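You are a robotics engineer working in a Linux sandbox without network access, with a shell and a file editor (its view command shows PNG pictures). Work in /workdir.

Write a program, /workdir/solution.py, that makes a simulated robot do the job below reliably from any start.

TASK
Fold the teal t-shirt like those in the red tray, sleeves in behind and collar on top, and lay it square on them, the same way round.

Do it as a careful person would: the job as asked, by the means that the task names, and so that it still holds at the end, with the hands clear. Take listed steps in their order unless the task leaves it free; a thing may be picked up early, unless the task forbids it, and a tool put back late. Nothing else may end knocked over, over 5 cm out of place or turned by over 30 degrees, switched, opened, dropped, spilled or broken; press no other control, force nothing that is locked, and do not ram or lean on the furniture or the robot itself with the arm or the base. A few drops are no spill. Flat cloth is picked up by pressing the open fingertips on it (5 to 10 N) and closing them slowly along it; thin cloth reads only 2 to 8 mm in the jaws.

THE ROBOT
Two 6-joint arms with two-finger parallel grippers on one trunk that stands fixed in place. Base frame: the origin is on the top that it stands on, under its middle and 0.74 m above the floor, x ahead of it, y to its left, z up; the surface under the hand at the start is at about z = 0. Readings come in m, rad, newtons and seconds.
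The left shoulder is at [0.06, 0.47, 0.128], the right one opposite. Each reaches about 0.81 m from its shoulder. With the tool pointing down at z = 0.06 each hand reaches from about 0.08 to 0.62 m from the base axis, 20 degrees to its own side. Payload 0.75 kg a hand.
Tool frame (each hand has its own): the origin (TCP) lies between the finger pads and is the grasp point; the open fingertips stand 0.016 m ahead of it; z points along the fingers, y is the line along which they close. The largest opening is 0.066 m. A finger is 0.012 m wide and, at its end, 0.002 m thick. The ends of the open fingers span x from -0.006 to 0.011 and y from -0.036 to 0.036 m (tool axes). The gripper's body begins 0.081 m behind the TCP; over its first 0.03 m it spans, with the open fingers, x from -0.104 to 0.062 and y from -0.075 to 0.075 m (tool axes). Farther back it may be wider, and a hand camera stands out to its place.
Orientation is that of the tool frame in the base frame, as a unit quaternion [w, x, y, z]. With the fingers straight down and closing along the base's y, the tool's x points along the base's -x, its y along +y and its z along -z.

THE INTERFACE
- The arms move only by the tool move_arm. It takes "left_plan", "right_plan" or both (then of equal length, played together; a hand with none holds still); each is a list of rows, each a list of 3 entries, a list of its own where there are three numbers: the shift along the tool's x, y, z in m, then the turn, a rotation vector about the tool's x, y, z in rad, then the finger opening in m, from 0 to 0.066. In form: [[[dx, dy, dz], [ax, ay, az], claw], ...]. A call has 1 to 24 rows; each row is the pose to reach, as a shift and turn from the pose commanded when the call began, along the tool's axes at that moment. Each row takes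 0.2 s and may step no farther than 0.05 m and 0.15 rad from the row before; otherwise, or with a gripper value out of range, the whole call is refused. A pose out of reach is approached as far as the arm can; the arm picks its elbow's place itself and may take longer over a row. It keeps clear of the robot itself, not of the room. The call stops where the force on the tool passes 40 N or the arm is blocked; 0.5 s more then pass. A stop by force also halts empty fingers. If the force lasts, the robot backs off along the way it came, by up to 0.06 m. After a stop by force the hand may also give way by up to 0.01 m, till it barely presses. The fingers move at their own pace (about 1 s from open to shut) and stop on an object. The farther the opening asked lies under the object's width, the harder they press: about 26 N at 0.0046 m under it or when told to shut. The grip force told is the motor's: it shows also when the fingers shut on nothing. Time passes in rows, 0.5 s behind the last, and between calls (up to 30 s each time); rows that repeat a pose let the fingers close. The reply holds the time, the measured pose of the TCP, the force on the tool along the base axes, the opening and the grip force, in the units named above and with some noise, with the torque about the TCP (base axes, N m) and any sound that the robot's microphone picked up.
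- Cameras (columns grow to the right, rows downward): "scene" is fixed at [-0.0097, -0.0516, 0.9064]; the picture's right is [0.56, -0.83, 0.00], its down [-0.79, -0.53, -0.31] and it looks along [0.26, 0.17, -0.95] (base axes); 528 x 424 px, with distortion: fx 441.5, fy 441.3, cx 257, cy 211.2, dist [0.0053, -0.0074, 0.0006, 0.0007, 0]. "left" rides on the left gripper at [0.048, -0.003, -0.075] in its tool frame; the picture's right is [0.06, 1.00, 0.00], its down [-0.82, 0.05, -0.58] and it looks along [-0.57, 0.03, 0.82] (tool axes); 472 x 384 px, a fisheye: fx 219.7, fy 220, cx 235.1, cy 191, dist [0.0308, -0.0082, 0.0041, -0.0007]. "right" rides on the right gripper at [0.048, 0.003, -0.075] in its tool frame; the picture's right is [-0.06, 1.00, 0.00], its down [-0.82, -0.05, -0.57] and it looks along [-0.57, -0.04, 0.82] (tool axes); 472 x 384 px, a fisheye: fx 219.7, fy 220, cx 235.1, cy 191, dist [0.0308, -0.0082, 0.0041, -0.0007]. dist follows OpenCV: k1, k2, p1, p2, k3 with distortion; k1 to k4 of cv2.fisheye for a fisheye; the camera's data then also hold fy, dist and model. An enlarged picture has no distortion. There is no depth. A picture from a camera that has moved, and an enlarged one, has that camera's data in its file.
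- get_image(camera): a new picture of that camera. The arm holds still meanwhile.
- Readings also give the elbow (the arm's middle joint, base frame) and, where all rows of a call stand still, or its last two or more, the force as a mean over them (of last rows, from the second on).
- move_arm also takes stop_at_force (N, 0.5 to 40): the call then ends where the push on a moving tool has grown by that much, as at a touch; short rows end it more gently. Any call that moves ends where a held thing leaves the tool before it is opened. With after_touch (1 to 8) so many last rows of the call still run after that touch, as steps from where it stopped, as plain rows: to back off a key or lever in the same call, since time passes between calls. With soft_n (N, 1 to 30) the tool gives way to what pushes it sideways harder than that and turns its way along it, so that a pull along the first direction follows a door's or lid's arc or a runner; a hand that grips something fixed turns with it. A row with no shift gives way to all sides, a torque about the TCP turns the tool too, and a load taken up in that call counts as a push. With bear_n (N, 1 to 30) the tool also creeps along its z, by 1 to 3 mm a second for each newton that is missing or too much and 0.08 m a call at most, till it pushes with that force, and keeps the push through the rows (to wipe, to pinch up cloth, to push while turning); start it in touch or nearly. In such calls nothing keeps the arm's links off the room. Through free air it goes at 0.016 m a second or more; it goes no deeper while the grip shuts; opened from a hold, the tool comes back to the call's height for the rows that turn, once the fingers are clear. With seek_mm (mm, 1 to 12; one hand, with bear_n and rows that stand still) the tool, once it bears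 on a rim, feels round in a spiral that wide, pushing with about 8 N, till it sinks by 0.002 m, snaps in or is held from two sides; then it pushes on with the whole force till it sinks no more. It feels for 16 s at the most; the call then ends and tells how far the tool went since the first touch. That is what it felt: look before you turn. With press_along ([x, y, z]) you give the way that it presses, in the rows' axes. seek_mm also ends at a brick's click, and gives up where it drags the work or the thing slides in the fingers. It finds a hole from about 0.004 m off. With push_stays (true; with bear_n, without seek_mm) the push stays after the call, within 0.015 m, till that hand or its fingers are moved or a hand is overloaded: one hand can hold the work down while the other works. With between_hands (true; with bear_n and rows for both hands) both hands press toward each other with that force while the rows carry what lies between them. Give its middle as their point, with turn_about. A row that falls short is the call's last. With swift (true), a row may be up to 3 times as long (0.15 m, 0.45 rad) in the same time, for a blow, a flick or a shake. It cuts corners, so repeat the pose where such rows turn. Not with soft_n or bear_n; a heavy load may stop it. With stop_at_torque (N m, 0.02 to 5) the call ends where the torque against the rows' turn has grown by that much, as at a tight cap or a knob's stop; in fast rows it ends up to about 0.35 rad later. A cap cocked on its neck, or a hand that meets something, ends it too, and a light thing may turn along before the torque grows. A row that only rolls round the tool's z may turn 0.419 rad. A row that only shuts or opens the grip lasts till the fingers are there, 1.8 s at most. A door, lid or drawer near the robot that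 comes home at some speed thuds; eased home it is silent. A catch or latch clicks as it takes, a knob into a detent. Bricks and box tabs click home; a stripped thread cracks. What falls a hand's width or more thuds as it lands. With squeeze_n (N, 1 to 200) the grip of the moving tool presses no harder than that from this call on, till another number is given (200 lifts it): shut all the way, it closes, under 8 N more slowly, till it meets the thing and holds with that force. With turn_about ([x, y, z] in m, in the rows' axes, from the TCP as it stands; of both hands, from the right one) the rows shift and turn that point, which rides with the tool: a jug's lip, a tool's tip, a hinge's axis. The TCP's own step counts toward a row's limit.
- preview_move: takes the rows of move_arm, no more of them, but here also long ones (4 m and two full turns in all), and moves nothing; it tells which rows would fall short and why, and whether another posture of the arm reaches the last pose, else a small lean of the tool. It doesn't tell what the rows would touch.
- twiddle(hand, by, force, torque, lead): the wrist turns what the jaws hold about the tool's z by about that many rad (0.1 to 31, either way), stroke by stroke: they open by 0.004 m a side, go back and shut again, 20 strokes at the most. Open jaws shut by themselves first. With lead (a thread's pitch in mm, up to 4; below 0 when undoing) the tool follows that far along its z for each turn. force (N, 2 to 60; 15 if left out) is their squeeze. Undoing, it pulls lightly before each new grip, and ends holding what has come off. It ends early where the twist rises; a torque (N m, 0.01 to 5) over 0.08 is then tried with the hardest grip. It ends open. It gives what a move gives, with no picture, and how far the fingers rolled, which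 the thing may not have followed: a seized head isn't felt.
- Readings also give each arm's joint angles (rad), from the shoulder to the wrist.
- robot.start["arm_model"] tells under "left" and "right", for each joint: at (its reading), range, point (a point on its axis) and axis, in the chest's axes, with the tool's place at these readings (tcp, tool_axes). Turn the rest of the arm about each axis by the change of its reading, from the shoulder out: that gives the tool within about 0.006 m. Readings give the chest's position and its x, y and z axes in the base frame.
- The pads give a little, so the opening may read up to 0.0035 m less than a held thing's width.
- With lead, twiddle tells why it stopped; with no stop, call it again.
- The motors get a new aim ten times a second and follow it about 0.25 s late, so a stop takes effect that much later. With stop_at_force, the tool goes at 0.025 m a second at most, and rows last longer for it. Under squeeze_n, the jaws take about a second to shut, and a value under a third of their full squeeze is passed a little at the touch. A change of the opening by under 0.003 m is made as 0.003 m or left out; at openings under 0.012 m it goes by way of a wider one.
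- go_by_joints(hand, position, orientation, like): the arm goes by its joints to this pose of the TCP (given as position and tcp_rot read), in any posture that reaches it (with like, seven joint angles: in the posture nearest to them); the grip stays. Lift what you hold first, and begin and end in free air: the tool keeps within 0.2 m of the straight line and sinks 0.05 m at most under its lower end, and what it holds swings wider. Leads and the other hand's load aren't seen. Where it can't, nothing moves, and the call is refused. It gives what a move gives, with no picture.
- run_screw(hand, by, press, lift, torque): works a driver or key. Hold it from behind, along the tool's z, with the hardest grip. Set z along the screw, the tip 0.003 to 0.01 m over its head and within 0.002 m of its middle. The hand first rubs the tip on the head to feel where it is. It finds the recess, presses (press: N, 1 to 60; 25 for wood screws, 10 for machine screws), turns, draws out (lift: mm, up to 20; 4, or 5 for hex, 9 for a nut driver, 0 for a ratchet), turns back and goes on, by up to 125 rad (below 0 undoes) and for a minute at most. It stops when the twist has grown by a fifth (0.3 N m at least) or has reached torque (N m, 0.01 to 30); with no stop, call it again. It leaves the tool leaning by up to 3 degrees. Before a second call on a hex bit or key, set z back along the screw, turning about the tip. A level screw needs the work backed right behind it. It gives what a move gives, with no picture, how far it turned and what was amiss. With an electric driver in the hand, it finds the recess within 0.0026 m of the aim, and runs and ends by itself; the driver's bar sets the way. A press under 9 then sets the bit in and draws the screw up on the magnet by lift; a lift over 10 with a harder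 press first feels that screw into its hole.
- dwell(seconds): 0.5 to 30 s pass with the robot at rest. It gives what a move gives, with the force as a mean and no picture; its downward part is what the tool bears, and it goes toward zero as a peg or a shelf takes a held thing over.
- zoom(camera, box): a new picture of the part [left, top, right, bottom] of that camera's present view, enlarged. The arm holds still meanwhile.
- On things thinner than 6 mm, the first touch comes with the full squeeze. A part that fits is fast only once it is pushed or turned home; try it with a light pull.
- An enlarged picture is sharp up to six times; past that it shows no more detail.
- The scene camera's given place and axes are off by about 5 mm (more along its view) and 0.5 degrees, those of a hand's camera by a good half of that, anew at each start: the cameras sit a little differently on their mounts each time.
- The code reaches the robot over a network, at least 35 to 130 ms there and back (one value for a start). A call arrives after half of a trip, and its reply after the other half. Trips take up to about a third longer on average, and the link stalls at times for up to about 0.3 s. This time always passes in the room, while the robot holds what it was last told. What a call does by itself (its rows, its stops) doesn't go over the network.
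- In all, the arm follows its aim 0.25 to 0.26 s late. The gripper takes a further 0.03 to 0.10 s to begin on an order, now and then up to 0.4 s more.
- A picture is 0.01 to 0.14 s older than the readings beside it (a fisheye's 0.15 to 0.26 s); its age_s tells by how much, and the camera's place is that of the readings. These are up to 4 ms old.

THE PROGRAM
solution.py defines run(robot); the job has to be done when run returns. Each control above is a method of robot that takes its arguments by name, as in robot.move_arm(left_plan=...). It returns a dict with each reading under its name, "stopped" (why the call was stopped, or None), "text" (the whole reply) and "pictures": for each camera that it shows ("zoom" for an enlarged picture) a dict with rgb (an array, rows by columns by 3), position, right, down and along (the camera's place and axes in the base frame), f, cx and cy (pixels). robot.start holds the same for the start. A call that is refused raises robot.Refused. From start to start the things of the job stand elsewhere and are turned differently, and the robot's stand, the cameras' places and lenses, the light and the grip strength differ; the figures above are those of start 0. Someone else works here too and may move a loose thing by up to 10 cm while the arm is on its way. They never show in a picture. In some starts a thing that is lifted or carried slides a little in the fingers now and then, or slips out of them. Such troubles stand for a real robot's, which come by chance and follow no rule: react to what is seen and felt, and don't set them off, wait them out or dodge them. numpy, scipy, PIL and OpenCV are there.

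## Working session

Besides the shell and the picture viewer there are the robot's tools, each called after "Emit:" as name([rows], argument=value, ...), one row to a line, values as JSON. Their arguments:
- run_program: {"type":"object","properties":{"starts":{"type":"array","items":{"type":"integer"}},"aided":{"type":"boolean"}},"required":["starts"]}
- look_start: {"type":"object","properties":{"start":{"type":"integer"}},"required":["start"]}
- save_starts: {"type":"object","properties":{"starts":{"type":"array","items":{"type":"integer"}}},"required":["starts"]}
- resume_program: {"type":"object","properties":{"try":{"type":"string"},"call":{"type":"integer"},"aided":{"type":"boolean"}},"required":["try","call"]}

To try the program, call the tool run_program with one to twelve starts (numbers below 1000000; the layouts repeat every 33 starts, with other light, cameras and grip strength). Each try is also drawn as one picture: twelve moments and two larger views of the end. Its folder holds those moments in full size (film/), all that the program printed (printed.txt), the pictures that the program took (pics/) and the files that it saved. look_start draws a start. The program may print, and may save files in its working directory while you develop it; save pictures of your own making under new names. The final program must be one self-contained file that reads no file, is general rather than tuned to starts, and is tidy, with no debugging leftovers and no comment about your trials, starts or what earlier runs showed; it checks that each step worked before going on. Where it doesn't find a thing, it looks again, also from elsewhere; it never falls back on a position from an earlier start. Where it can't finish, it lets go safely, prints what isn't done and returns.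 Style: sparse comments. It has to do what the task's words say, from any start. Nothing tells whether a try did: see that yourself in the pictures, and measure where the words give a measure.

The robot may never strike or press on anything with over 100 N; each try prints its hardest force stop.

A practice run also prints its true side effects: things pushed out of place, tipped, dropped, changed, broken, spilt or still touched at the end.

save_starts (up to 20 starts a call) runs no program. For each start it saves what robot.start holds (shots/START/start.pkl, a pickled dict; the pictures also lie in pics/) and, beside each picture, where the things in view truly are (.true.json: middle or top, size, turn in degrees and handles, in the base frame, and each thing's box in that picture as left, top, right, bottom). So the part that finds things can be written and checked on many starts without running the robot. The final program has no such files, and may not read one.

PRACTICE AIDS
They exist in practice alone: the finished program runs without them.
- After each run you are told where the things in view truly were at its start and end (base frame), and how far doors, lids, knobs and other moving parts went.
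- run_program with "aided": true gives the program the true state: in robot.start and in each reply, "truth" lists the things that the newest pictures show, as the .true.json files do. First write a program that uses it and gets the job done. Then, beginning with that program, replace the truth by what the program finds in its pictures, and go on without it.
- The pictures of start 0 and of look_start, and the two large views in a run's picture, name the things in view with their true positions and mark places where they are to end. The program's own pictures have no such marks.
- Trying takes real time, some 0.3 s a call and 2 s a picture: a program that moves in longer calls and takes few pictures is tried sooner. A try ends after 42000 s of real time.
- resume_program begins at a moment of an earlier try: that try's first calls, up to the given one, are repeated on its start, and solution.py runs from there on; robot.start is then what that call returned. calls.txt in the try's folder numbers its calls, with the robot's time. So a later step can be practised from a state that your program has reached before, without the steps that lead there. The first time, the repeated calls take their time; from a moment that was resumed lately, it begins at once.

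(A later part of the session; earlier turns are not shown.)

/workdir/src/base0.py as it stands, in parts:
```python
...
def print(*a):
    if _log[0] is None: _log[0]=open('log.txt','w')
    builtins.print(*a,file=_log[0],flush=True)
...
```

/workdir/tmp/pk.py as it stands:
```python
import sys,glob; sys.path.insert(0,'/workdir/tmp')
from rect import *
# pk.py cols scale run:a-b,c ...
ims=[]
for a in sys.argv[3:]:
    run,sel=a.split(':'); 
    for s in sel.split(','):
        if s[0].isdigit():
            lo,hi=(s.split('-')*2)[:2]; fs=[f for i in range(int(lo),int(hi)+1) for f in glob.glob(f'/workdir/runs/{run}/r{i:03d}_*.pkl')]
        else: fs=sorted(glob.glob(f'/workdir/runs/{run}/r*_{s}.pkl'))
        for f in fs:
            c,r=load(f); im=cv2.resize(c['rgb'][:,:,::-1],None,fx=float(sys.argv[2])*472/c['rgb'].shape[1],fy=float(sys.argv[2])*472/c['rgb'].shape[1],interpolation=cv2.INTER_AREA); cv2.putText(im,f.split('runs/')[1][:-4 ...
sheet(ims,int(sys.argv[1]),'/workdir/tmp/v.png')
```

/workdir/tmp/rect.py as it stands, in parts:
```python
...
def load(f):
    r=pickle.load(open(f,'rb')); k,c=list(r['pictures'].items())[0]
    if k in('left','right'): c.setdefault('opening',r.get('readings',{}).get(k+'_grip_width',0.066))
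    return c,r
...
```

View /workdir/tmp/v.png

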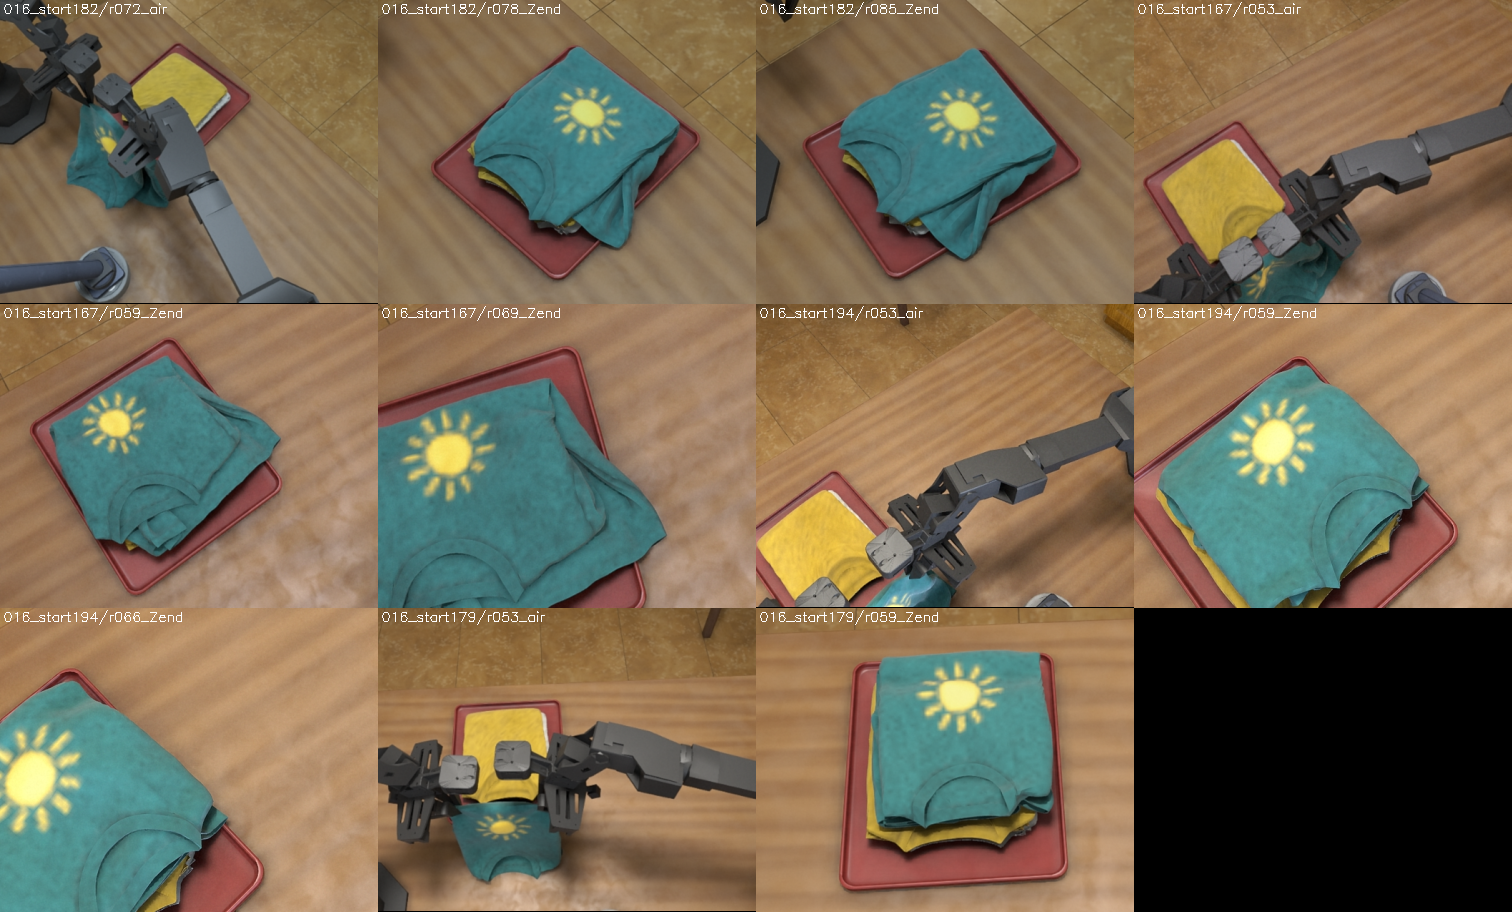

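```bash
cd /workdir && for s in 174 171; do echo == $s; grep -v "^   TEXT" runs/016_start$s/log.txt | tail -32 | cut -c1-260; done; echo; grep -n -E "rim|tray |TRAY|SETB" runs/016_start179/log.txt | cut -c1-200 | tail -40
```

```text
== 174
  mv70 t=99.1 w=1535 n=2  | r [0.123, -0.077, 0.023] e[-2, 2, 11] r1 F[-2, -17, 31] g44.1/2
  mv71 t=100.6 w=1579 n=1 stopped in row 1 (right hand): the force on the tool passed its limit at 43 N (the readings are from after the stop); the commanded pose is now the measured one | r [0.117, -0.076, 0.023] e[-7, 3, 12] r2 F[1, 1, 3] g16.4/1
  pic30 call72 shut
SETBACK the fingers shut on nothing time_s: 100.6
left_position: [0.2473, 0.4789, 0.1989]
left_tcp_rot: [0.0, -0.001, 1.0, -0.008]
left_force: [-1.0, 0.0, 0.1]
left_mean force: [-0.6, -0.28, -0.39]
left_wrist_torque: [0.03, -0.02, -0.01]
left_grip_width: 0.0241
left_grip_force: 0.1
left_joint angles: [-0.063, -0.571, 0.0, 2.189, 0.016, 1.525, -0.063]
left_elbow: [-0.052, 0.463, 0.413]
right_position: [0.1174, -0.0764, 0.023]
right_tcp_rot: [-0.127, 0.713, -0.677, -0.131]
right_force: [1.1, 1.1, 3.1]
right_mean force: [-3.58, -18.23, 30.82]
right_wrist_torque: [0.15, -0.11, 0.01]
right_grip_width: 0.0164
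right_grip_force: 1.4
right_joint angles: [1.386, 0.168, 0.0, 2.155, 0.176, 0.468, -0.382]
right_elbow: [0.08, -0.3629, 0.414]
right joints allow a turn about the tool's z of: [3.316, -2.618]
chest position: [0.0001, 0.0002, 0.128]
chest axes: [[1.0, 0.0, 0.0], [0.0, 1.0, 0.0], [0.0, 0.0, 1.0]]
stops so far: 2, the hardest at 45 N
stopped in row 1 (right hand): the force on the tool passed its limit at 43 N (the readings are from after the stop); the commanded pose is now the measured one
  mv73 t=102.1 w=1609 n=1  | l [0.247, 0.479, 0.199] e[-3, -1, -1] r1 F[-1, -1, 0] g40.3/0 | r [0.115, -0.077, 0.023] e[-2, 0, 0] r0 F[-1, -1, 0] g40.3/0
  mv74 t=105.5 w=1635 n=14  | r [0.245, -0.519, 0.197] e[-5, 1, -3] r1 F[-2, 1, -3] g40.3/0
  pic31 call75 scene
LOOK fail 0.0701 1 {'top_z': 0.049, 'own_corners': [[0.096, -0.151, 0.025], [0.092, -0.046, 0.027], [0.398, -0.053, 0.018], [0.367, -0.097, 0.024]], 'lies_open': 0.47, 'neck': [0.513, -0.045, 0.002]}
  pic32 call76 Vfail
== 171
  mv91 t=131.0 w=1973 n=2  | l [0.487, 0.005, 0.025] e[7, 4, 15] r1 F[0, 7, 15] g46.6/0 | r [0.488, -0.131, 0.026] e[7, 2, 15] r2 F[2, -2, 14] g47.0/0
  mv92 t=136.6 w=2113 n=1  | l [0.494, 0.008, 0.021] e[15, 7, 11] r2 F[2, 2, 6] g0.0/13 | r [0.488, -0.132, 0.023] e[7, 1, 12] r2 F[3, 2, 9] g0.4/1
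  pic40 call93 shut
  pic41 call94 shut
SETBACK the fingers shut on nothing time_s: 136.6
left_position: [0.4945, 0.0077, 0.0207]
left_tcp_rot: [0.163, 0.625, 0.714, -0.27]
left_force: [1.5, 1.6, 6.4]
left_mean force: [2.14, 1.3, 6.75]
left_wrist_torque: [-0.1, -0.06, 0.05]
left_grip_width: 0.0
left_grip_force: 13.3
left_joint angles: [0.648, 0.958, 0.0, 0.853, 0.642, 1.1, -1.025]
left_elbow: [0.283, 0.3011, 0.252]
right_position: [0.488, -0.1317, 0.0228]
right_tcp_rot: [0.089, -0.686, 0.688, 0.22]
right_force: [3.3, 1.5, 8.8]
right_mean force: [3.53, 0.42, 9.47]
right_wrist_torque: [-0.15, 0.04, 0.06]
right_grip_width: 0.0004
right_grip_force: 1.4
right_joint angles: [0.499, 0.75, 0.0, 1.183, 0.513, 1.204, -1.257]
right_elbow: [0.2781, -0.3511, 0.3069]
left joints allow a turn about the tool's z of: [1.92, -4.014]
right joints allow a turn about the tool's z of: [4.189, -1.745]
chest position: [0.0002, 0.0, 0.128]
chest axes: [[1.0, 0.0, 0.0003], [0.0, 1.0, 0.0], [-0.0003, 0.0, 1.0]]
  mv95 t=138.5 w=2159 n=1  | l [0.489, 0.004, 0.024] e[9, 3, 14] r2 F[-5, 2, 4] g39.5/0 | r [0.482, -0.126, 0.026] e[1, 7, 15] r2 F[-3, -2, 13] g39.7/0
  mv96 t=142.2 w=2190 n=15  | l [0.251, 0.478, 0.199] e[1, -2, -1] r1 F[2, 0, 0] g39.9/0 | r [0.251, -0.519, 0.199] e[1, 1, -1] r1 F[2, -1, 1] g40.5/0
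  pic42 call97 scene
LOOK fail 0.076 1 {'top_z': 0.039, 'own_corners': [[0.099, -0.196, 0.013], [0.081, -0.04, 0.027], [0.389, -0.017, 0.019], [0.383, -0.095, 0.012]], 'lies_open': 0.52, 'neck': [0.497, -0.066, 0.002]}
  pic43 call98 Vfail

6:  tray [0.38  0.351] 172.5 [ 1.157  0.24  -0.624 -0.803 -0.307 -0.745  0.897  0.274 -0.101  0.803  0.308 -0.824] [464, 390] 0.94
7:  TRAY err [-4.258 -0.966] -0.5 [0.384, 0.352, 0.007] 83.0
132:  tray [0.381 0.351] 172.5 [ 1.106  0.151 -0.727 -0.864 -0.401 -0.85   0.812  0.188 -0.061  0.864  0.401 -0.856] [491, 391] 1.0
133:  TRAY err [-3.364 -0.954] -0.5 [0.384, 0.352, 0.007] 83.0
136:  rim 39 -0.0012040274163143683
147:  tray [0.369 0.177] -0.1 [ 0.925 -0.203 -0.846 -1.307  0.057 -0.715  0.362  0.737 -0.252  1.307 -0.057 -0.397] [471, 500] 0.95
148:  TRAY err [-6.596 -6.049] -1.1 [0.376, 0.183, 0.007] 91.0
174:  tray [0.37  0.178] 0.1 [ 1.06  -0.011 -0.752 -0.695 -0.174 -0.549  0.239  0.136  0.051  0.696  0.175 -0.618] [281, 406] 0.56
175:  TRAY err [-5.707 -4.553] -0.9 [0.376, 0.183, 0.007] 91.0
183:  tray [0.371 0.177] 0.1 [ 0.978 -0.138 -0.781 -0.707 -0.173 -0.625  0.042 -0.001  0.053  0.707  0.173 -0.655] [287, 405] 0.57
184:  TRAY err [-4.671 -5.994] -0.9 [0.376, 0.183, 0.007] 91.0
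187:  rim 46 -0.0025006655649577325
198:  tray [0.393 0.317] 162.0 [ 0.589  0.077 -0.729 -0.673  0.044 -1.202 -0.182 -0.277 -0.247  0.673 -0.043 -0.662] [294, 335] 0.59
199:  TRAY err [ -0.747 -11.167] 0.0 [0.394, 0.328, 0.007] 72.0
202:  rim 48 0.001426412677044922
213:  tray [0.403 0.307] 160.1 [ 0.621 -0.174 -0.848 -1.216 -0.112 -1.005 -0.216 -0.347 -0.408  1.216  0.113 -0.91 ] [287, 338] 0.57
214:  TRAY err [  2.74  -11.079] -0.9 [0.4, 0.318, 0.007] 71.0
217:  rim 49 0.004154001186375128
228:  tray [0.399 0.312] 163.2 [ 0.624 -0.016 -0.739 -0.766 -0.034 -1.226 -0.356 -0.398 -0.244  0.766  0.035 -0.677] [292, 338] 0.59
229:  TRAY err [  1.056 -11.477] -0.8 [0.398, 0.323, 0.007] 74.0
232:  rim 49 0.0029962610829250003
243:  tray [0.398 0.317] 163.4 [ 0.667  0.097 -0.748 -0.761 -0.005 -1.188 -0.186 -0.33  -0.257  0.761  0.005 -0.736] [288, 334] 0.58
244:  TRAY err [ -0.415 -10.462] -0.6 [0.398, 0.327, 0.007] 74.0
247:  rim 48 0.0018871455329122766
258:  tray [0.395 0.32 ] 165.1 [ 0.546  0.141 -0.785 -0.435  0.078 -1.12  -0.314 -0.245 -0.137  0.435 -0.078 -0.444] [300, 331] 0.59
259:  TRAY err [ -1.872 -11.431] -0.9 [0.397, 0.331, 0.007] 76.0
262:  rim 47 0.0008135873434101937
273:  tray [0.399 0.323] 165.0 [ 0.703  0.004 -0.727 -0.877 -0.11  -1.441 -0.229 -0.359 -0.257  0.877  0.11  -0.625] [296, 322] 0.6
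274:  TRAY err [  1.302 -10.092] 0.0 [0.398, 0.333, 0.007] 75.0
277:  rim 47 0.0030545387242831845
288:  tray [0.394 0.323] 166.3 [ 0.415  0.208 -0.591 -0.799  0.185 -1.119 -0.513  0.074 -0.431  0.799 -0.185 -0.517] [297, 239] 0.59
289:  TRAY err [ -1.981 -15.116] -0.7 [0.396, 0.338, 0.007] 77.0
292:  rim 44 0.001304714213496691
303:  tray [0.394 0.328] 166.3 [ 0.538  0.115 -0.743 -0.888 -0.061 -0.754 -0.279  0.208 -0.287  0.888  0.061 -0.534] [300, 240] 0.6
304:  TRAY err [ -3.719 -11.629] -0.7 [0.398, 0.34, 0.007] 77.0
307:  rim 47 -0.0012763950510760735
314:SETBACK the tray could not be slid into place time_s: 315.6
```

```bash
cd /workdir && rm -f tmp/v.png; ls runs/016_start174 | grep pkl | tail -12 | tr '\n' ' '; ls runs/016_start171 | grep pkl | tail -12| tr '\n' ' '; python3 tmp/pk.py 4 0.8 016_start174:29-34 016_start171:38-43
```

```text
r021_scene.pkl r022_Vf1.pkl r023_right.pkl r024_left.pkl r025_shut.pkl r026_shut.pkl r027_scene.pkl r028_Vf-1.pkl r029_right.pkl r030_shut.pkl r031_scene.pkl r032_Vfail.pkl r032_right.pkl r033_Vf-1.pkl r034_right.pkl r035_shut.pkl r036_scene.pkl r037_Vnear.pkl r038_left.pkl r039_right.pkl r040_shut.pkl r041_shut.pkl r042_scene.pkl r043_Vfail.pkl 
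```

View /workdir/tmp/v.png

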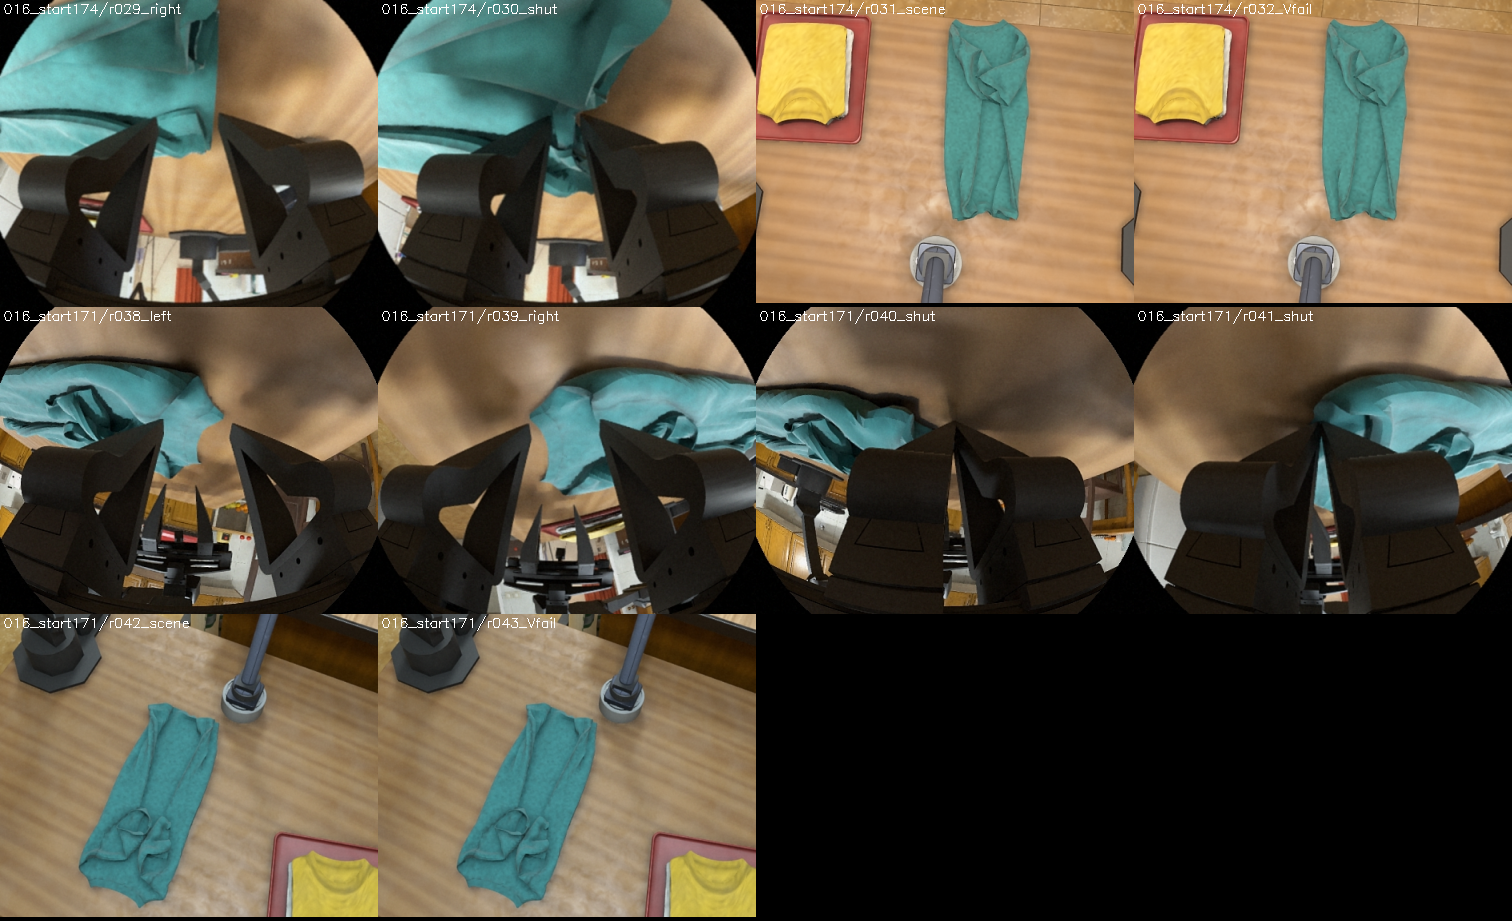

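```bash
cd /workdir && grep -E "^  (mv|aim|pic)" runs/016_start174/log.txt | tail -16 | cut -c1-250; echo; grep -E "^  (mv|aim|pic)" runs/016_start171/log.txt | tail -22 | cut -c1-250; echo; sed -n 183,232p runs/016_start179/log.txt | cut -c1-200
```

```text
  pic27 call63 scene
  pic28 call64 Vf-1
  mv64 t=93.2 w=1419 n=13  | r [0.128, -0.082, 0.054] e[2, 0, 3] r0 F[0, 0, 2] g35.7/0
  pic29 call65 right
  aim right [ 0.126 -0.081] [-0.008  0.006] 0.97
  mv66 t=94.6 w=1437 n=3  | r [0.121, -0.079, 0.022] e[4, 1, 11] r1 F[0, -17, 31] g36.0/0
  mv67 t=95.5 w=1458 n=1 stopped in row 1 (right hand): the force on the tool passed its limit at 45 N (the readings are from after the stop); the commanded pose is now the measured one | r [0.118, -0.079, 0.022] e[2, 1, 11] r1 F[0, 0, 2] g31.1/0
  mv68 t=96.4 w=1481 n=1  | r [0.116, -0.084, 0.029] e[0, -3, -8] r1 F[0, 0, -4] g14.3/0
  mv69 t=98.0 w=1516 n=1  | r [0.115, -0.083, 0.03] e[-1, -2, -7] r1 F[0, 2, -2] g43.7/0
  mv70 t=99.1 w=1535 n=2  | r [0.123, -0.077, 0.023] e[-2, 2, 11] r1 F[-2, -17, 31] g44.1/2
  mv71 t=100.6 w=1579 n=1 stopped in row 1 (right hand): the force on the tool passed its limit at 43 N (the readings are from after the stop); the commanded pose is now the measured one | r [0.117, -0.076, 0.023] e[-7, 3, 12] r2 F[1, 1, 3] g16.4/1
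  pic30 call72 shut
  mv73 t=102.1 w=1609 n=1  | l [0.247, 0.479, 0.199] e[-3, -1, -1] r1 F[-1, -1, 0] g40.3/0 | r [0.115, -0.077, 0.023] e[-2, 0, 0] r0 F[-1, -1, 0] g40.3/0
  mv74 t=105.5 w=1635 n=14  | r [0.245, -0.519, 0.197] e[-5, 1, -3] r1 F[-2, 1, -3] g40.3/0
  pic31 call75 scene
  pic32 call76 Vfail

  mv80 t=112.4 w=1738 n=1  | r [0.08, -0.084, 0.025] e[3, 0, -3] r1 F[1, 2, -2] g23.5/0
  mv81 t=113.5 w=1749 n=2  | r [0.079, -0.097, 0.063] e[2, 1, -3] r1 F[0, 4, -2] g23.5/0
  mv82 t=116.7 w=1758 n=13  | r [0.248, -0.518, 0.197] e[-2, 3, -3] r1 F[-2, 0, -1] g23.5/0
  pic36 call83 scene
  pic37 call84 Vnear
  mv84 t=120.5 w=1770 n=13  | l [0.491, 0.007, 0.049] e[0, 2, 0] r0 F[-8, 6, 0] g40.1/0 | r [0.489, -0.143, 0.054] e[1, 0, 4] r0 F[1, 1, 2] g39.5/0
  pic38 call85 left
  aim left [ 0.488 -0.001] [-0.002 -0.002] 0.97
  pic39 call86 right
  aim right [ 0.485 -0.141] [0.002 0.008] 0.94
  mv87 t=122.0 w=1787 n=3  | l [0.49, 0.006, 0.024] e[4, 1, 14] r1 F[-2, 5, 13] g38.6/0 | r [0.49, -0.138, 0.025] e[3, 0, 14] r1 F[-3, -4, 16] g37.8/0
  mv88 t=127.7 w=1902 n=1  | l [0.496, 0.009, 0.021] e[10, 4, 10] r2 F[-2, 2, 6] g0.0/8 | r [0.493, -0.138, 0.022] e[6, 0, 11] r1 F[0, -1, 9] g0.0/8
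  mv89 t=128.5 w=1918 n=1  | l [0.484, 0.008, 0.021] e[-2, 2, -14] r1 F[-1, 0, 0] g0.0/7 | r [0.485, -0.138, 0.025] e[-2, 0, -11] r1 F[-1, -1, -2] g0.0/8
  mv90 t=129.9 w=1948 n=1  | l [0.483, 0.006, 0.026] e[-3, 1, -9] r1 F[2, -3, -1] g48.3/0 | r [0.484, -0.137, 0.028] e[-3, 2, -8] r1 F[2, 1, 1] g47.5/0
  mv91 t=131.0 w=1973 n=2  | l [0.487, 0.005, 0.025] e[7, 4, 15] r1 F[0, 7, 15] g46.6/0 | r [0.488, -0.131, 0.026] e[7, 2, 15] r2 F[2, -2, 14] g47.0/0
  mv92 t=136.6 w=2113 n=1  | l [0.494, 0.008, 0.021] e[15, 7, 11] r2 F[2, 2, 6] g0.0/13 | r [0.488, -0.132, 0.023] e[7, 1, 12] r2 F[3, 2, 9] g0.4/1
  pic40 call93 shut
  pic41 call94 shut
  mv95 t=138.5 w=2159 n=1  | l [0.489, 0.004, 0.024] e[9, 3, 14] r2 F[-5, 2, 4] g39.5/0 | r [0.482, -0.126, 0.026] e[1, 7, 15] r2 F[-3, -2, 13] g39.7/0
  mv96 t=142.2 w=2190 n=15  | l [0.251, 0.478, 0.199] e[1, -2, -1] r1 F[2, 0, 0] g39.9/0 | r [0.251, -0.519, 0.199] e[1, 1, -1] r1 F[2, -1, 1] g40.5/0
  pic42 call97 scene
  pic43 call98 Vfail

  tray [0.371 0.177] 0.1 [ 0.978 -0.138 -0.781 -0.707 -0.173 -0.625  0.042 -0.001  0.053  0.707  0.173 -0.655] [287, 405] 0.57
  TRAY err [-4.671 -5.994] -0.9 [0.376, 0.183, 0.007] 91.0
  mv132 t=176.4 w=2530 n=7  | l [0.231, 0.091, 0.113] e[1, -1, 7] r0 F[0, -1, 2] g32.0/0
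  pic62 call133 left
  rim 46 -0.0025006655649577325
  mv134 t=177.8 w=2540 n=3  | l [0.232, 0.09, 0.023] e[1, -3, 6] r0 F[0, -1, 2] g32.0/0
  mv135 t=178.6 w=2550 n=1  | l [0.232, 0.091, 0.024] e[-1, 2, -1] r0 F[-2, 5, -1] g32.0/0
  mv136 t=181.2 w=2586 n=1  | l [0.232, 0.091, 0.024] e[0, 1, 0] r1 F[-2, 3, 0] g4.8/15
  mv137 t=183.6 w=2600 n=9  | l [0.228, 0.285, 0.024] e[1, -8, 2] r2 F[3, -6, 6] g4.0/15
  mv138 t=184.7 w=2604 n=1  | l [0.228, 0.289, 0.023] e[0, -4, 1] r1 F[1, -1, 1] g18.0/0
  mv139 t=185.7 w=2607 n=2  | l [0.224, 0.294, 0.057] e[-3, 1, -5] r0 F[-1, 0, -3] g18.0/0
  mv140 t=189.1 w=2616 n=14  | l [0.247, 0.48, 0.196] e[-3, 0, -4] r1 F[-1, -1, -2] g18.0/0
  pic63 call141 scene
  mv142 t=190.9 w=2621 n=5  | l [0.361, 0.359, 0.348] e[-2, 2, -2] r1 F[-4, 1, -4] g66.0/0
  pic64 call143 left
  tray [0.393 0.317] 162.0 [ 0.589  0.077 -0.729 -0.673  0.044 -1.202 -0.182 -0.277 -0.247  0.673 -0.043 -0.662] [294, 335] 0.59
  TRAY err [ -0.747 -11.167] 0.0 [0.394, 0.328, 0.007] 72.0
  mv144 t=194.3 w=2631 n=12  | l [0.234, 0.279, 0.111] e[2, -2, 5] r1 F[0, -1, 2] g31.6/0
  pic65 call145 left
  rim 48 0.001426412677044922
  mv146 t=195.7 w=2640 n=3  | l [0.234, 0.279, 0.022] e[3, -2, 5] r1 F[1, -2, 2] g31.6/0
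  mv147 t=196.5 w=2654 n=1  | l [0.233, 0.281, 0.022] e[-1, 2, -1] r0 F[-2, 1, -2] g31.6/0
  mv148 t=198.5 w=2690 n=1  | l [0.233, 0.28, 0.024] e[-1, 1, 0] r2 F[0, 1, 0] g4.0/29
  mv149 t=200.0 w=2713 n=2  | l [0.233, 0.278, 0.024] e[1, 1, 2] r2 F[0, 3, 2] g5.6/16
  mv150 t=201.0 w=2719 n=1  | l [0.232, 0.278, 0.023] e[0, 0, 1] r0 F[-2, 1, 0] g17.6/0
  mv151 t=202.0 w=2721 n=2  | l [0.231, 0.28, 0.056] e[-2, 2, -5] r1 F[-1, 0, -3] g17.6/0
  mv152 t=205.4 w=2730 n=13  | l [0.248, 0.479, 0.195] e[-2, -1, -5] r1 F[0, -1, -4] g17.6/0
  pic66 call153 scene
  mv154 t=207.2 w=2736 n=5  | l [0.36, 0.359, 0.346] e[-4, 2, -4] r1 F[-4, 2, -4] g66.0/0
  pic67 call155 left
  tray [0.403 0.307] 160.1 [ 0.621 -0.174 -0.848 -1.216 -0.112 -1.005 -0.216 -0.347 -0.408  1.216  0.113 -0.91 ] [287, 338] 0.57
  TRAY err [  2.74  -11.079] -0.9 [0.4, 0.318, 0.007] 71.0
  mv156 t=210.6 w=2747 n=12  | l [0.243, 0.274, 0.11] e[2, -2, 4] r1 F[0, -1, 2] g31.6/0
  pic68 call157 left
  rim 49 0.004154001186375128
  mv158 t=212.0 w=2761 n=3  | l [0.242, 0.273, 0.02] e[3, -4, 3] r1 F[1, 1, 5] g31.6/0
  mv159 t=212.9 w=2785 n=1  | l [0.242, 0.273, 0.021] e[0, 0, -1] r1 F[-3, 2, -1] g31.6/0
  mv160 t=215.4 w=2835 n=1  | l [0.242, 0.274, 0.021] e[0, 1, 0] r2 F[-2, 2, 0] g4.8/15
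  mv161 t=217.1 w=2844 n=3  | l [0.233, 0.273, 0.022] e[2, -2, -1] r1 F[3, -2, 0] g5.2/16
  mv162 t=218.2 w=2848 n=1  | l [0.233, 0.274, 0.022] e[1, -2, -1] r0 F[1, -2, -2] g18.4/0
  mv163 t=219.2 w=2851 n=2  | l [0.23, 0.277, 0.058] e[-1, 2, -4] r1 F[0, 0, -3] g18.4/0
  mv164 t=222.4 w=2858 n=13  | l [0.247, 0.479, 0.195] e[-3, -1, -5] r1 F[0, 0, -2] g18.4/0
  pic69 call165 scene
  mv166 t=224.2 w=2863 n=5  | l [0.361, 0.359, 0.347] e[-2, 2, -3] r1 F[-3, 1, -4] g66.0/0
  pic70 call167 left
  tray [0.399 0.312] 163.2 [ 0.624 -0.016 -0.739 -0.766 -0.034 -1.226 -0.356 -0.398 -0.244  0.766  0.035 -0.677] [292, 338] 0.59
  TRAY err [  1.056 -11.477] -0.8 [0.398, 0.323, 0.007] 74.0
  mv168 t=227.6 w=2872 n=12  | l [0.239, 0.272, 0.111] e[0, 0, 5] r1 F[0, 0, 2] g32.0/0
  pic71 call169 left
  rim 49 0.0029962610829250003
```

```bash
cd /workdir && for s in 182 167 194 179; do echo == $s; awk '/LOOK near/{f=1} /LOOK folded/{f=0} f' runs/016_start$s/log.txt | grep -E "^  (mv|aim)|LOOK" | cut -c1-230; done
```

```text
== 182
LOOK near 0.0716 2 {'top_z': 0.047, 'own_corners': [[0.085, -0.198, 0.008], [0.076, -0.049, 0.02], [0.368, -0.071, 0.013], [0.362, -0.057, 0.032]], 'lies_open': 0.5, 'neck': [0.485, -0.066, 0.002]}
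  mv110 t=143.6 w=1874 n=13  | l [0.488, -0.004, 0.05] e[-3, 0, 0] r1 F[-8, 6, -1] g44.5/0 | r [0.483, -0.143, 0.058] e[1, -1, 8] r1 F[1, 0, 2] g42.9/0
  aim left [ 0.489 -0.011] [-0.008 -0.006] 0.95
  aim right [ 0.479 -0.139] [-0.006 -0.002] 0.94
  mv113 t=144.9 w=1902 n=3  | l [0.483, -0.008, 0.023] e[2, -2, 13] r1 F[-1, 3, 9] g43.5/0 | r [0.474, -0.146, 0.018] e[2, 0, 7] r1 F[0, -2, 6] g42.2/0
  mv114 t=147.6 w=1977 n=1  | l [0.485, -0.01, 0.022] e[4, -3, 11] r1 F[0, 1, 8] g2.9/14 | r [0.474, -0.145, 0.016] e[2, 1, 5] r1 F[-3, -2, 5] g2.9/14
  mv117 t=149.4 w=2043 n=5  | l [0.496, -0.005, 0.137] e[0, 2, -18] r3 F[4, -4, -2] g2.6/12 | r [0.504, -0.145, 0.142] e[-1, 0, -15] r2 F[0, 0, -2] g2.9/14
  mv119 t=152.3 w=2138 n=11  | l [0.127, -0.03, 0.05] e[3, 1, 5] r0 F[-1, -1, 2] g2.6/12 | r [0.135, -0.164, 0.053] e[3, 2, 8] r1 F[0, 1, 2] g2.9/14
  mv122 t=153.7 w=2171 n=1  | l [0.127, -0.03, 0.049] e[3, 1, 3] r1 F[1, -1, 2] g30.4/0 | r [0.135, -0.163, 0.053] e[3, 2, 7] r1 F[0, 1, 3] g29.8/0
  mv123 t=154.6 w=2191 n=2  | l [0.118, -0.015, 0.074] e[3, 0, -7] r1 F[1, -5, -1] g30.4/0 | r [0.126, -0.182, 0.082] e[2, 1, 1] r1 F[1, 4, -1] g29.8/0
  mv124 t=157.9 w=2218 n=13  | l [0.247, 0.48, 0.197] e[-3, 0, -3] r1 F[-1, -1, -3] g30.4/0 | r [0.249, -0.519, 0.195] e[-1, 1, -5] r1 F[-2, 1, -3] g29.8/0
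  mv126 t=160.4 w=2227 n=9  | r [0.148, -0.243, 0.297] e[-1, -2, -3] r1 F[-2, -1, -3] g65.9/0
== 167
LOOK near 0.0712 1 {'top_z': 0.048, 'own_corners': [[0.093, -0.145, 0.009], [0.1, -0.031, 0.019], [0.391, -0.011, 0.02], [0.365, -0.092, 0.019]], 'lies_open': 0.49, 'neck': [0.51, -0.065, 0.002]}
  mv74 t=102.0 w=1677 n=13  | l [0.503, -0.008, 0.048] e[-2, 3, -1] r1 F[-7, 6, 0] g33.7/0 | r [0.492, -0.145, 0.054] e[-1, 2, 4] r0 F[1, 0, 1] g34.0/0
  aim left [ 0.505 -0.016] [0.016 0.004] 0.98
  aim right [ 0.493 -0.144] [0.02  0.018] 0.98
  mv77 t=103.6 w=1712 n=4  | l [0.516, -0.009, 0.03] e[-1, -6, 19] r2 F[-5, 5, 13] g33.8/1 | r [0.511, -0.13, 0.024] e[0, 3, 12] r1 F[-5, -4, 12] g34.3/1
  mv78 t=104.3 w=1730 n=1  | l [0.516, -0.009, 0.03] e[-1, -6, 10] r1 F[-7, 5, 5] g33.7/0
  mv79 t=107.6 w=1840 n=1  | l [0.516, -0.01, 0.03] e[-2, -6, 9] r1 F[-4, 2, 7] g3.1/17 | r [0.511, -0.126, 0.024] e[0, 6, 12] r1 F[-1, 0, 11] g1.7/17
  mv82 t=109.3 w=1891 n=5  | l [0.534, -0.006, 0.134] e[1, 0, -20] r2 F[2, -2, -1] g3.1/17 | r [0.538, -0.129, 0.155] e[-2, -2, -2] r1 F[-8, -4, -2] g1.5/17
  mv84 t=112.2 w=1968 n=11  | l [0.164, -0.024, 0.052] e[2, -1, 6] r1 F[0, -1, 2] g3.1/17 | r [0.162, -0.139, 0.05] e[-4, 0, 4] r1 F[0, 1, 3] g1.5/17
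  mv87 t=113.5 w=2017 n=1  | l [0.164, -0.024, 0.05] e[2, -1, 4] r1 F[1, -1, 1] g29.9/0 | r [0.163, -0.14, 0.049] e[-3, -1, 3] r1 F[0, 0, 2] g29.6/0
  mv88 t=114.5 w=2047 n=2  | l [0.156, -0.008, 0.074] e[4, -1, -7] r1 F[1, -5, -2] g29.9/0 | r [0.158, -0.156, 0.081] e[0, 0, 0] r1 F[1, 2, -1] g29.6/0
  mv89 t=117.8 w=2076 n=13  | l [0.247, 0.476, 0.199] e[-3, -4, -1] r1 F[-2, 0, -3] g29.9/0 | r [0.248, -0.518, 0.195] e[-2, 2, -5] r1 F[-2, 1, -1] g29.6/0
== 194
LOOK near 0.0758 1 {'top_z': 0.042, 'own_corners': [[0.08, -0.141, 0.011], [0.082, -0.021, 0.026], [0.38, -0.04, 0.012], [0.38, -0.114, 0.027]], 'lies_open': 0.53, 'neck': [0.493, -0.071, 0.002]}
  mv78 t=103.6 w=1614 n=13  | l [0.474, 0.026, 0.05] e[-1, 2, 1] r0 F[-6, 5, 1] g44.0/0 | r [0.474, -0.151, 0.056] e[1, 1, 7] r1 F[1, 0, 1] g43.9/0
  aim left [0.471 0.02 ] [-0.002  0.   ] 0.95
  aim right [ 0.469 -0.149] [ 0.006 -0.002] 0.89
  mv81 t=105.2 w=1631 n=3  | l [0.473, 0.027, 0.018] e[3, 1, 8] r1 F[-3, 4, 8] g43.3/0 | r [0.477, -0.154, 0.02] e[1, 3, 9] r1 F[-1, -2, 8] g43.2/0
  mv82 t=108.3 w=1697 n=1  | l [0.472, 0.026, 0.012] e[1, -1, 2] r0 F[0, 2, 3] g3.1/16 | r [0.477, -0.155, 0.016] e[1, 2, 5] r1 F[-3, -2, 6] g1.5/16
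  mv85 t=110.1 w=1738 n=5  | l [0.49, 0.027, 0.142] e[-1, -1, -14] r2 F[6, -5, 1] g3.1/16 | r [0.495, -0.156, 0.14] e[-3, -1, -16] r2 F[1, 2, -3] g1.5/16
  mv87 t=113.0 w=1797 n=11  | l [0.134, 0.016, 0.051] e[2, -1, 5] r1 F[0, -1, 3] g3.1/16 | r [0.14, -0.165, 0.051] e[3, 1, 5] r1 F[0, 0, 4] g1.5/16
  mv90 t=114.5 w=1843 n=1  | l [0.135, 0.016, 0.049] e[3, -1, 3] r1 F[1, 0, 0] g29.9/0 | r [0.139, -0.164, 0.05] e[2, 1, 4] r1 F[0, 0, 2] g30.4/0
  mv91 t=115.5 w=1866 n=2  | l [0.13, 0.032, 0.076] e[2, -1, -6] r1 F[0, -4, -1] g29.9/0 | r [0.134, -0.183, 0.078] e[0, -2, -4] r0 F[-1, 2, -2] g30.4/0
  mv92 t=118.7 w=1893 n=13  | l [0.247, 0.478, 0.196] e[-3, -2, -4] r1 F[-2, 0, -2] g29.9/0 | r [0.247, -0.519, 0.196] e[-3, 1, -4] r1 F[-2, 1, -2] g30.4/0
== 179
LOOK near 0.0726 1 {'top_z': 0.044, 'own_corners': [[0.079, -0.155, 0.009], [0.093, -0.042, 0.022], [0.376, -0.058, 0.016], [0.362, -0.125, 0.012]], 'lies_open': 0.5, 'neck': [0.499, -0.093, 0.002]}
  mv75 t=108.8 w=1678 n=14  | l [0.495, -0.03, 0.05] e[-1, 4, 0] r0 F[-7, 7, 1] g40.4/0 | r [0.474, -0.175, 0.056] e[1, 1, 6] r1 F[2, 1, 3] g40.0/0
  aim left [ 0.496 -0.041] [0.012 0.   ] 0.95
  aim right [ 0.471 -0.173] [0.006 0.008] 0.93
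  mv78 t=110.3 w=1699 n=3  | l [0.504, -0.035, 0.025] e[0, -3, 15] r1 F[-2, 4, 10] g40.8/2 | r [0.478, -0.169, 0.018] e[3, 1, 7] r1 F[1, 1, 3] g40.0/0
  mv79 t=113.4 w=1765 n=1  | l [0.501, -0.041, 0.026] e[-3, -8, 16] r2 F[4, -4, 12] g3.2/17 | r [0.477, -0.168, 0.016] e[1, 3, 5] r1 F[-2, -1, 5] g2.4/15
  mv82 t=115.5 w=1822 n=6  | l [0.511, -0.039, 0.129] e[-3, 0, -25] r3 F[1, -3, -2] g3.2/16 | r [0.505, -0.169, 0.14] e[-3, 3, -17] r2 F[0, 1, -3] g2.4/15
  mv84 t=118.2 w=1894 n=10  | l [0.15, -0.016, 0.062] e[0, -3, 2] r0 F[0, -3, 1] g3.2/16 | r [0.141, -0.138, 0.064] e[2, 3, 3] r1 F[0, 1, 3] g2.4/15
  mv87 t=119.7 w=1927 n=1  | l [0.151, -0.016, 0.062] e[2, -3, 2] r0 F[0, -2, 2] g30.0/0 | r [0.141, -0.14, 0.062] e[2, 1, 1] r1 F[0, 2, 1] g30.4/0
  mv88 t=120.7 w=1948 n=2  | l [0.14, 0.001, 0.09] e[2, -3, -5] r1 F[1, -5, -2] g30.0/0 | r [0.127, -0.156, 0.091] e[2, 0, -4] r1 F[-1, 1, -2] g30.4/0
  mv89 t=124.2 w=1978 n=14  | l [0.247, 0.476, 0.196] e[-3, -4, -4] r1 F[-3, 1, -3] g30.0/0 | r [0.248, -0.517, 0.194] e[-2, 3, -6] r1 F[-2, 1, -3] g30.4/0
```

View /workdir/runs/016_start194/film.png

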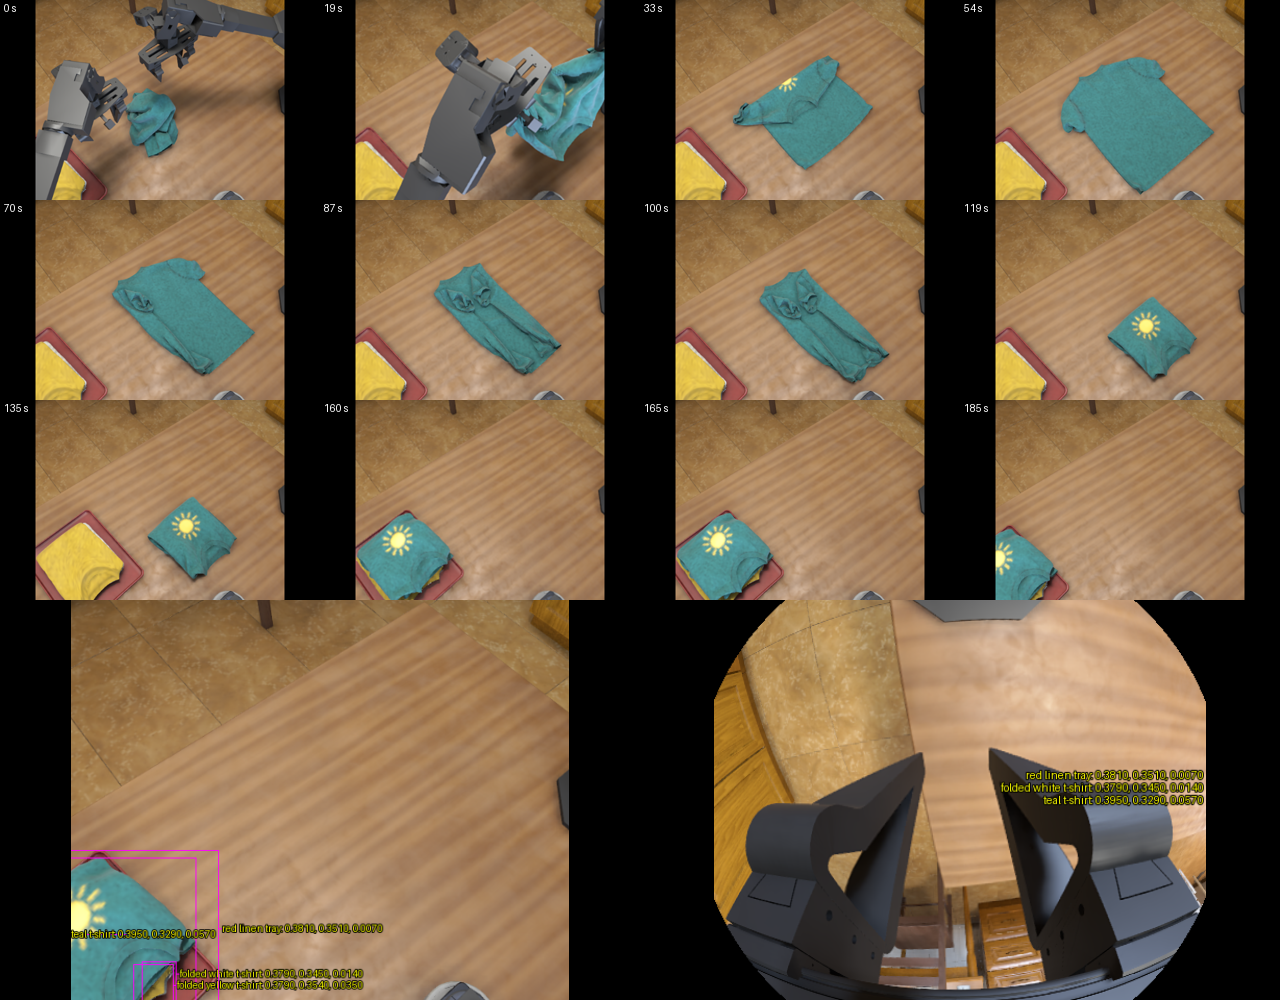

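```bash
cd /workdir && for s in 194 179; do grep -E "^LOOK|^INSPECT" runs/016_start$s/log.txt | cut -c1-900; done; python3 - <<'E'
import pickle,glob
r=pickle.load(open(sorted(glob.glob('runs/016_start194/r*_end.pkl'))[-1],'rb'))
for t in r['truth']: print(t)
E
```

```text
LOOK s0 0.0283 1 {'top_z': 0.111, 'own_corners': [[0.419, 0.02, 0.001], [0.356, -0.016, 0.001], [0.263, 0.055, 0.001], [0.429, -0.064, 0.001]], 'lies_open': 0.21, 'neck': [0.262, -0.029, 0.005]}
LOOK s1 0.0933 1 {'top_z': 0.036, 'own_corners': [[0.214, -0.251, 0.011], [0.202, 0.051, 0.004], [0.457, 0.13, 0.024], [0.414, -0.267, 0.011]], 'lies_open': 0.64, 'neck': [0.346, -0.056, 0.006]}
LOOK s2 0.138 1 {'top_z': 0.033, 'own_corners': [[0.109, -0.238, 0.008], [0.118, 0.062, 0.009], [0.414, 0.1, 0.009], [0.435, -0.252, 0.001]], 'lies_open': 0.93, 'neck': [0.537, -0.073, 0.002]}
LOOK f1 0.1076 1 {'top_z': 0.043, 'own_corners': [[0.107, -0.24, 0.007], [0.117, -0.016, 0.028], [0.416, -0.034, 0.014], [0.433, -0.252, 0.001]], 'lies_open': 0.74, 'neck': [0.529, -0.064, 0.002]}
LOOK f-1 0.0762 1 {'top_z': 0.042, 'own_corners': [[0.114, -0.145, 0.009], [0.116, -0.019, 0.027], [0.412, -0.038, 0.012], [0.413, -0.114, 0.027]], 'lies_open': 0.52, 'neck': [0.524, -0.072, 0.002]}
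LOOK near 0.0758 1 {'top_z': 0.042, 'own_corners': [[0.08, -0.141, 0.011], [0.082, -0.021, 0.026], [0.38, -0.04, 0.012], [0.38, -0.114, 0.027]], 'lies_open': 0.53, 'neck': [0.493, -0.071, 0.002]}
LOOK folded 0.0401 1 {'top_z': 0.045, 'own_corners': [[0.131, -0.133, 0.01], [0.141, -0.006, 0.004], [0.226, -0.001, 0.026], [0.291, -0.13, 0.009]], 'lies_open': 0.29, 'neck': [0.121, -0.078, 0.003]}
LOOK bundle 0.0401 1 {'top_z': 0.045, 'own_corners': [[0.131, -0.133, 0.01], [0.141, -0.006, 0.004], [0.226, -0.001, 0.026], [0.291, -0.13, 0.009]], 'lies_open': 0.29, 'neck': [0.121, -0.078, 0.003]}
INSPECT [ 0.018 -0.006] 3.0 [0.195 0.201] 0.03 (np.float32(0.014306211), (np.float64(-0.022), np.float64(0.10800000000000004))) 6 {'name': 'teal t-shirt', 'centre': [0.372, 0.216, 0.058], 'corners': [[0.446, 0.326, 0.053], [0.262, 0.305, 0.075], [0.286, 0.105, 0.013], [0.475, 0.139, 0.035]], 'top_z': 0.085, 'own_corners': [[0.28, 0.143, 0.055], [0.264, 0.282, 0.054], [0.36, 0.294, 0.068], [0.433, 0.165, 0.054]], 'lies_open': 0.28, 'neck': [0.271, 0.19, 0.057]}
INSPECT [ 0.018 -0.007] 2.9 [0.196 0.201] 0.029 (np.float32(0.010300208), (np.float64(0.02000000000000004), np.float64(0.10400000000000004))) 6 {'name': 'teal t-shirt', 'centre': [0.395, 0.329, 0.057], 'corners': [[0.461, 0.444, 0.053], [0.279, 0.411, 0.075], [0.316, 0.213, 0.014], [0.503, 0.259, 0.035]], 'top_z': 0.084, 'own_corners': [[0.307, 0.251, 0.054], [0.283, 0.388, 0.054], [0.377, 0.406, 0.068], [0.459, 0.282, 0.054]], 'lies_open': 0.29, 'neck': [0.295, 0.296, 0.057]}
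LOOK s0 0.0283 1 {'top_z': 0.111, 'own_corners': [[0.381, 0.026, 0.001], [0.31, 0.01, 0.001], [0.244, 0.107, 0.001], [0.365, -0.058, 0.001]], 'lies_open': 0.21, 'neck': [0.217, 0.028, 0.005]}
LOOK s1 0.1002 1 {'top_z': 0.033, 'own_corners': [[0.192, -0.195, 0.007], [0.205, 0.083, 0.002], [0.448, 0.137, 0.02], [0.456, -0.296, 0.016]], 'lies_open': 0.66, 'neck': [0.359, -0.064, 0.006]}
LOOK s2 0.1394 1 {'top_z': 0.034, 'own_corners': [[0.103, -0.236, 0.016], [0.125, 0.066, 0.008], [0.426, 0.088, 0.005], [0.396, -0.25, 0.012]], 'lies_open': 0.92, 'neck': [0.538, -0.1, 0.002]}
LOOK f1 0.1063 1 {'top_z': 0.044, 'own_corners': [[0.105, -0.236, 0.012], [0.127, -0.038, 0.022], [0.413, -0.058, 0.016], [0.396, -0.251, 0.012]], 'lies_open': 0.71, 'neck': [0.535, -0.091, 0.003]}
LOOK f-1 0.0723 1 {'top_z': 0.044, 'own_corners': [[0.112, -0.148, 0.006], [0.125, -0.037, 0.022], [0.408, -0.064, 0.016], [0.394, -0.13, 0.012]], 'lies_open': 0.5, 'neck': [0.529, -0.098, 0.002]}
LOOK near 0.0726 1 {'top_z': 0.044, 'own_corners': [[0.079, -0.155, 0.009], [0.093, -0.042, 0.022], [0.376, -0.058, 0.016], [0.362, -0.125, 0.012]], 'lies_open': 0.5, 'neck': [0.499, -0.093, 0.002]}
LOOK folded 0.0384 1 {'top_z': 0.045, 'own_corners': [[0.137, -0.168, 0.006], [0.157, -0.04, 0.01], [0.274, -0.013, 0.02], [0.276, -0.126, 0.014]], 'lies_open': 0.26, 'neck': [0.137, -0.075, 0.008]}
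LOOK bundle 0.0384 1 {'top_z': 0.045, 'own_corners': [[0.137, -0.168, 0.006], [0.157, -0.04, 0.01], [0.274, -0.013, 0.02], [0.276, -0.126, 0.014]], 'lies_open': 0.26, 'neck': [0.137, -0.075, 0.008]}
INSPECT [ 0.014 -0.015] 1.7 [0.19 0.2 ] 0.022 (np.float32(0.030791061), (np.float64(0.014000000000000033), np.float64(0.10400000000000004))) 5 {'name': 'teal t-shirt', 'centre': [0.395, 0.171, 0.06], 'corners': [[0.475, 0.267, 0.053], [0.285, 0.255, 0.058], [0.294, 0.077, 0.046], [0.488, 0.08, 0.055]], 'top_z': 0.085, 'own_corners': [[0.294, 0.077, 0.046], [0.297, 0.21, 0.055], [0.413, 0.253, 0.064], [0.423, 0.138, 0.059]], 'lies_open': 0.27, 'neck': [0.288, 0.161, 0.054]}
LOOK fail 0.0447 1 {'top_z': 0.084, 'own_corners': [[0.294, 0.257, 0.046], [0.329, 0.385, 0.054], [0.452, 0.4, 0.064], [0.434, 0.286, 0.059]], 'lies_open': 0.27, 'neck': [0.309, 0.339, 0.054]}
{'name': 'teal t-shirt', 'centre': [0.395, 0.329, 0.057], 'corners': [[0.461, 0.444, 0.053], [0.279, 0.411, 0.075], [0.316, 0.213, 0.014], [0.503, 0.259, 0.035]], 'top_z': 0.084, 'own_corners': [[0.307, 0.251, 0.054], [0.283, 0.388, 0.054], [0.377, 0.406, 0.068], [0.459, 0.282, 0.054]], 'lies_open': 0.29, 'neck': [0.295, 0.296, 0.057]}
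{'name': 'folded yellow t-shirt', 'centre': [0.379, 0.354, 0.035], 'size': [0.189, 0.229, 0.021], 'yaw': 99.0, 'tilt': 0, 'foot_top_z': [0.025, 0.046]}
{'name': 'folded white t-shirt', 'centre': [0.379, 0.345, 0.014], 'size': [0.189, 0.229, 0.021], 'yaw': 96.0, 'tilt': 0, 'foot_top_z': [0.002, 0.026]}
{'name': 'red linen tray', 'centre': [0.381, 0.351, 0.007], 'size': [0.245, 0.29, 0.013], 'yaw': 98.0, 'tilt': 0, 'foot_top_z': [0.0, 0.013]}
```

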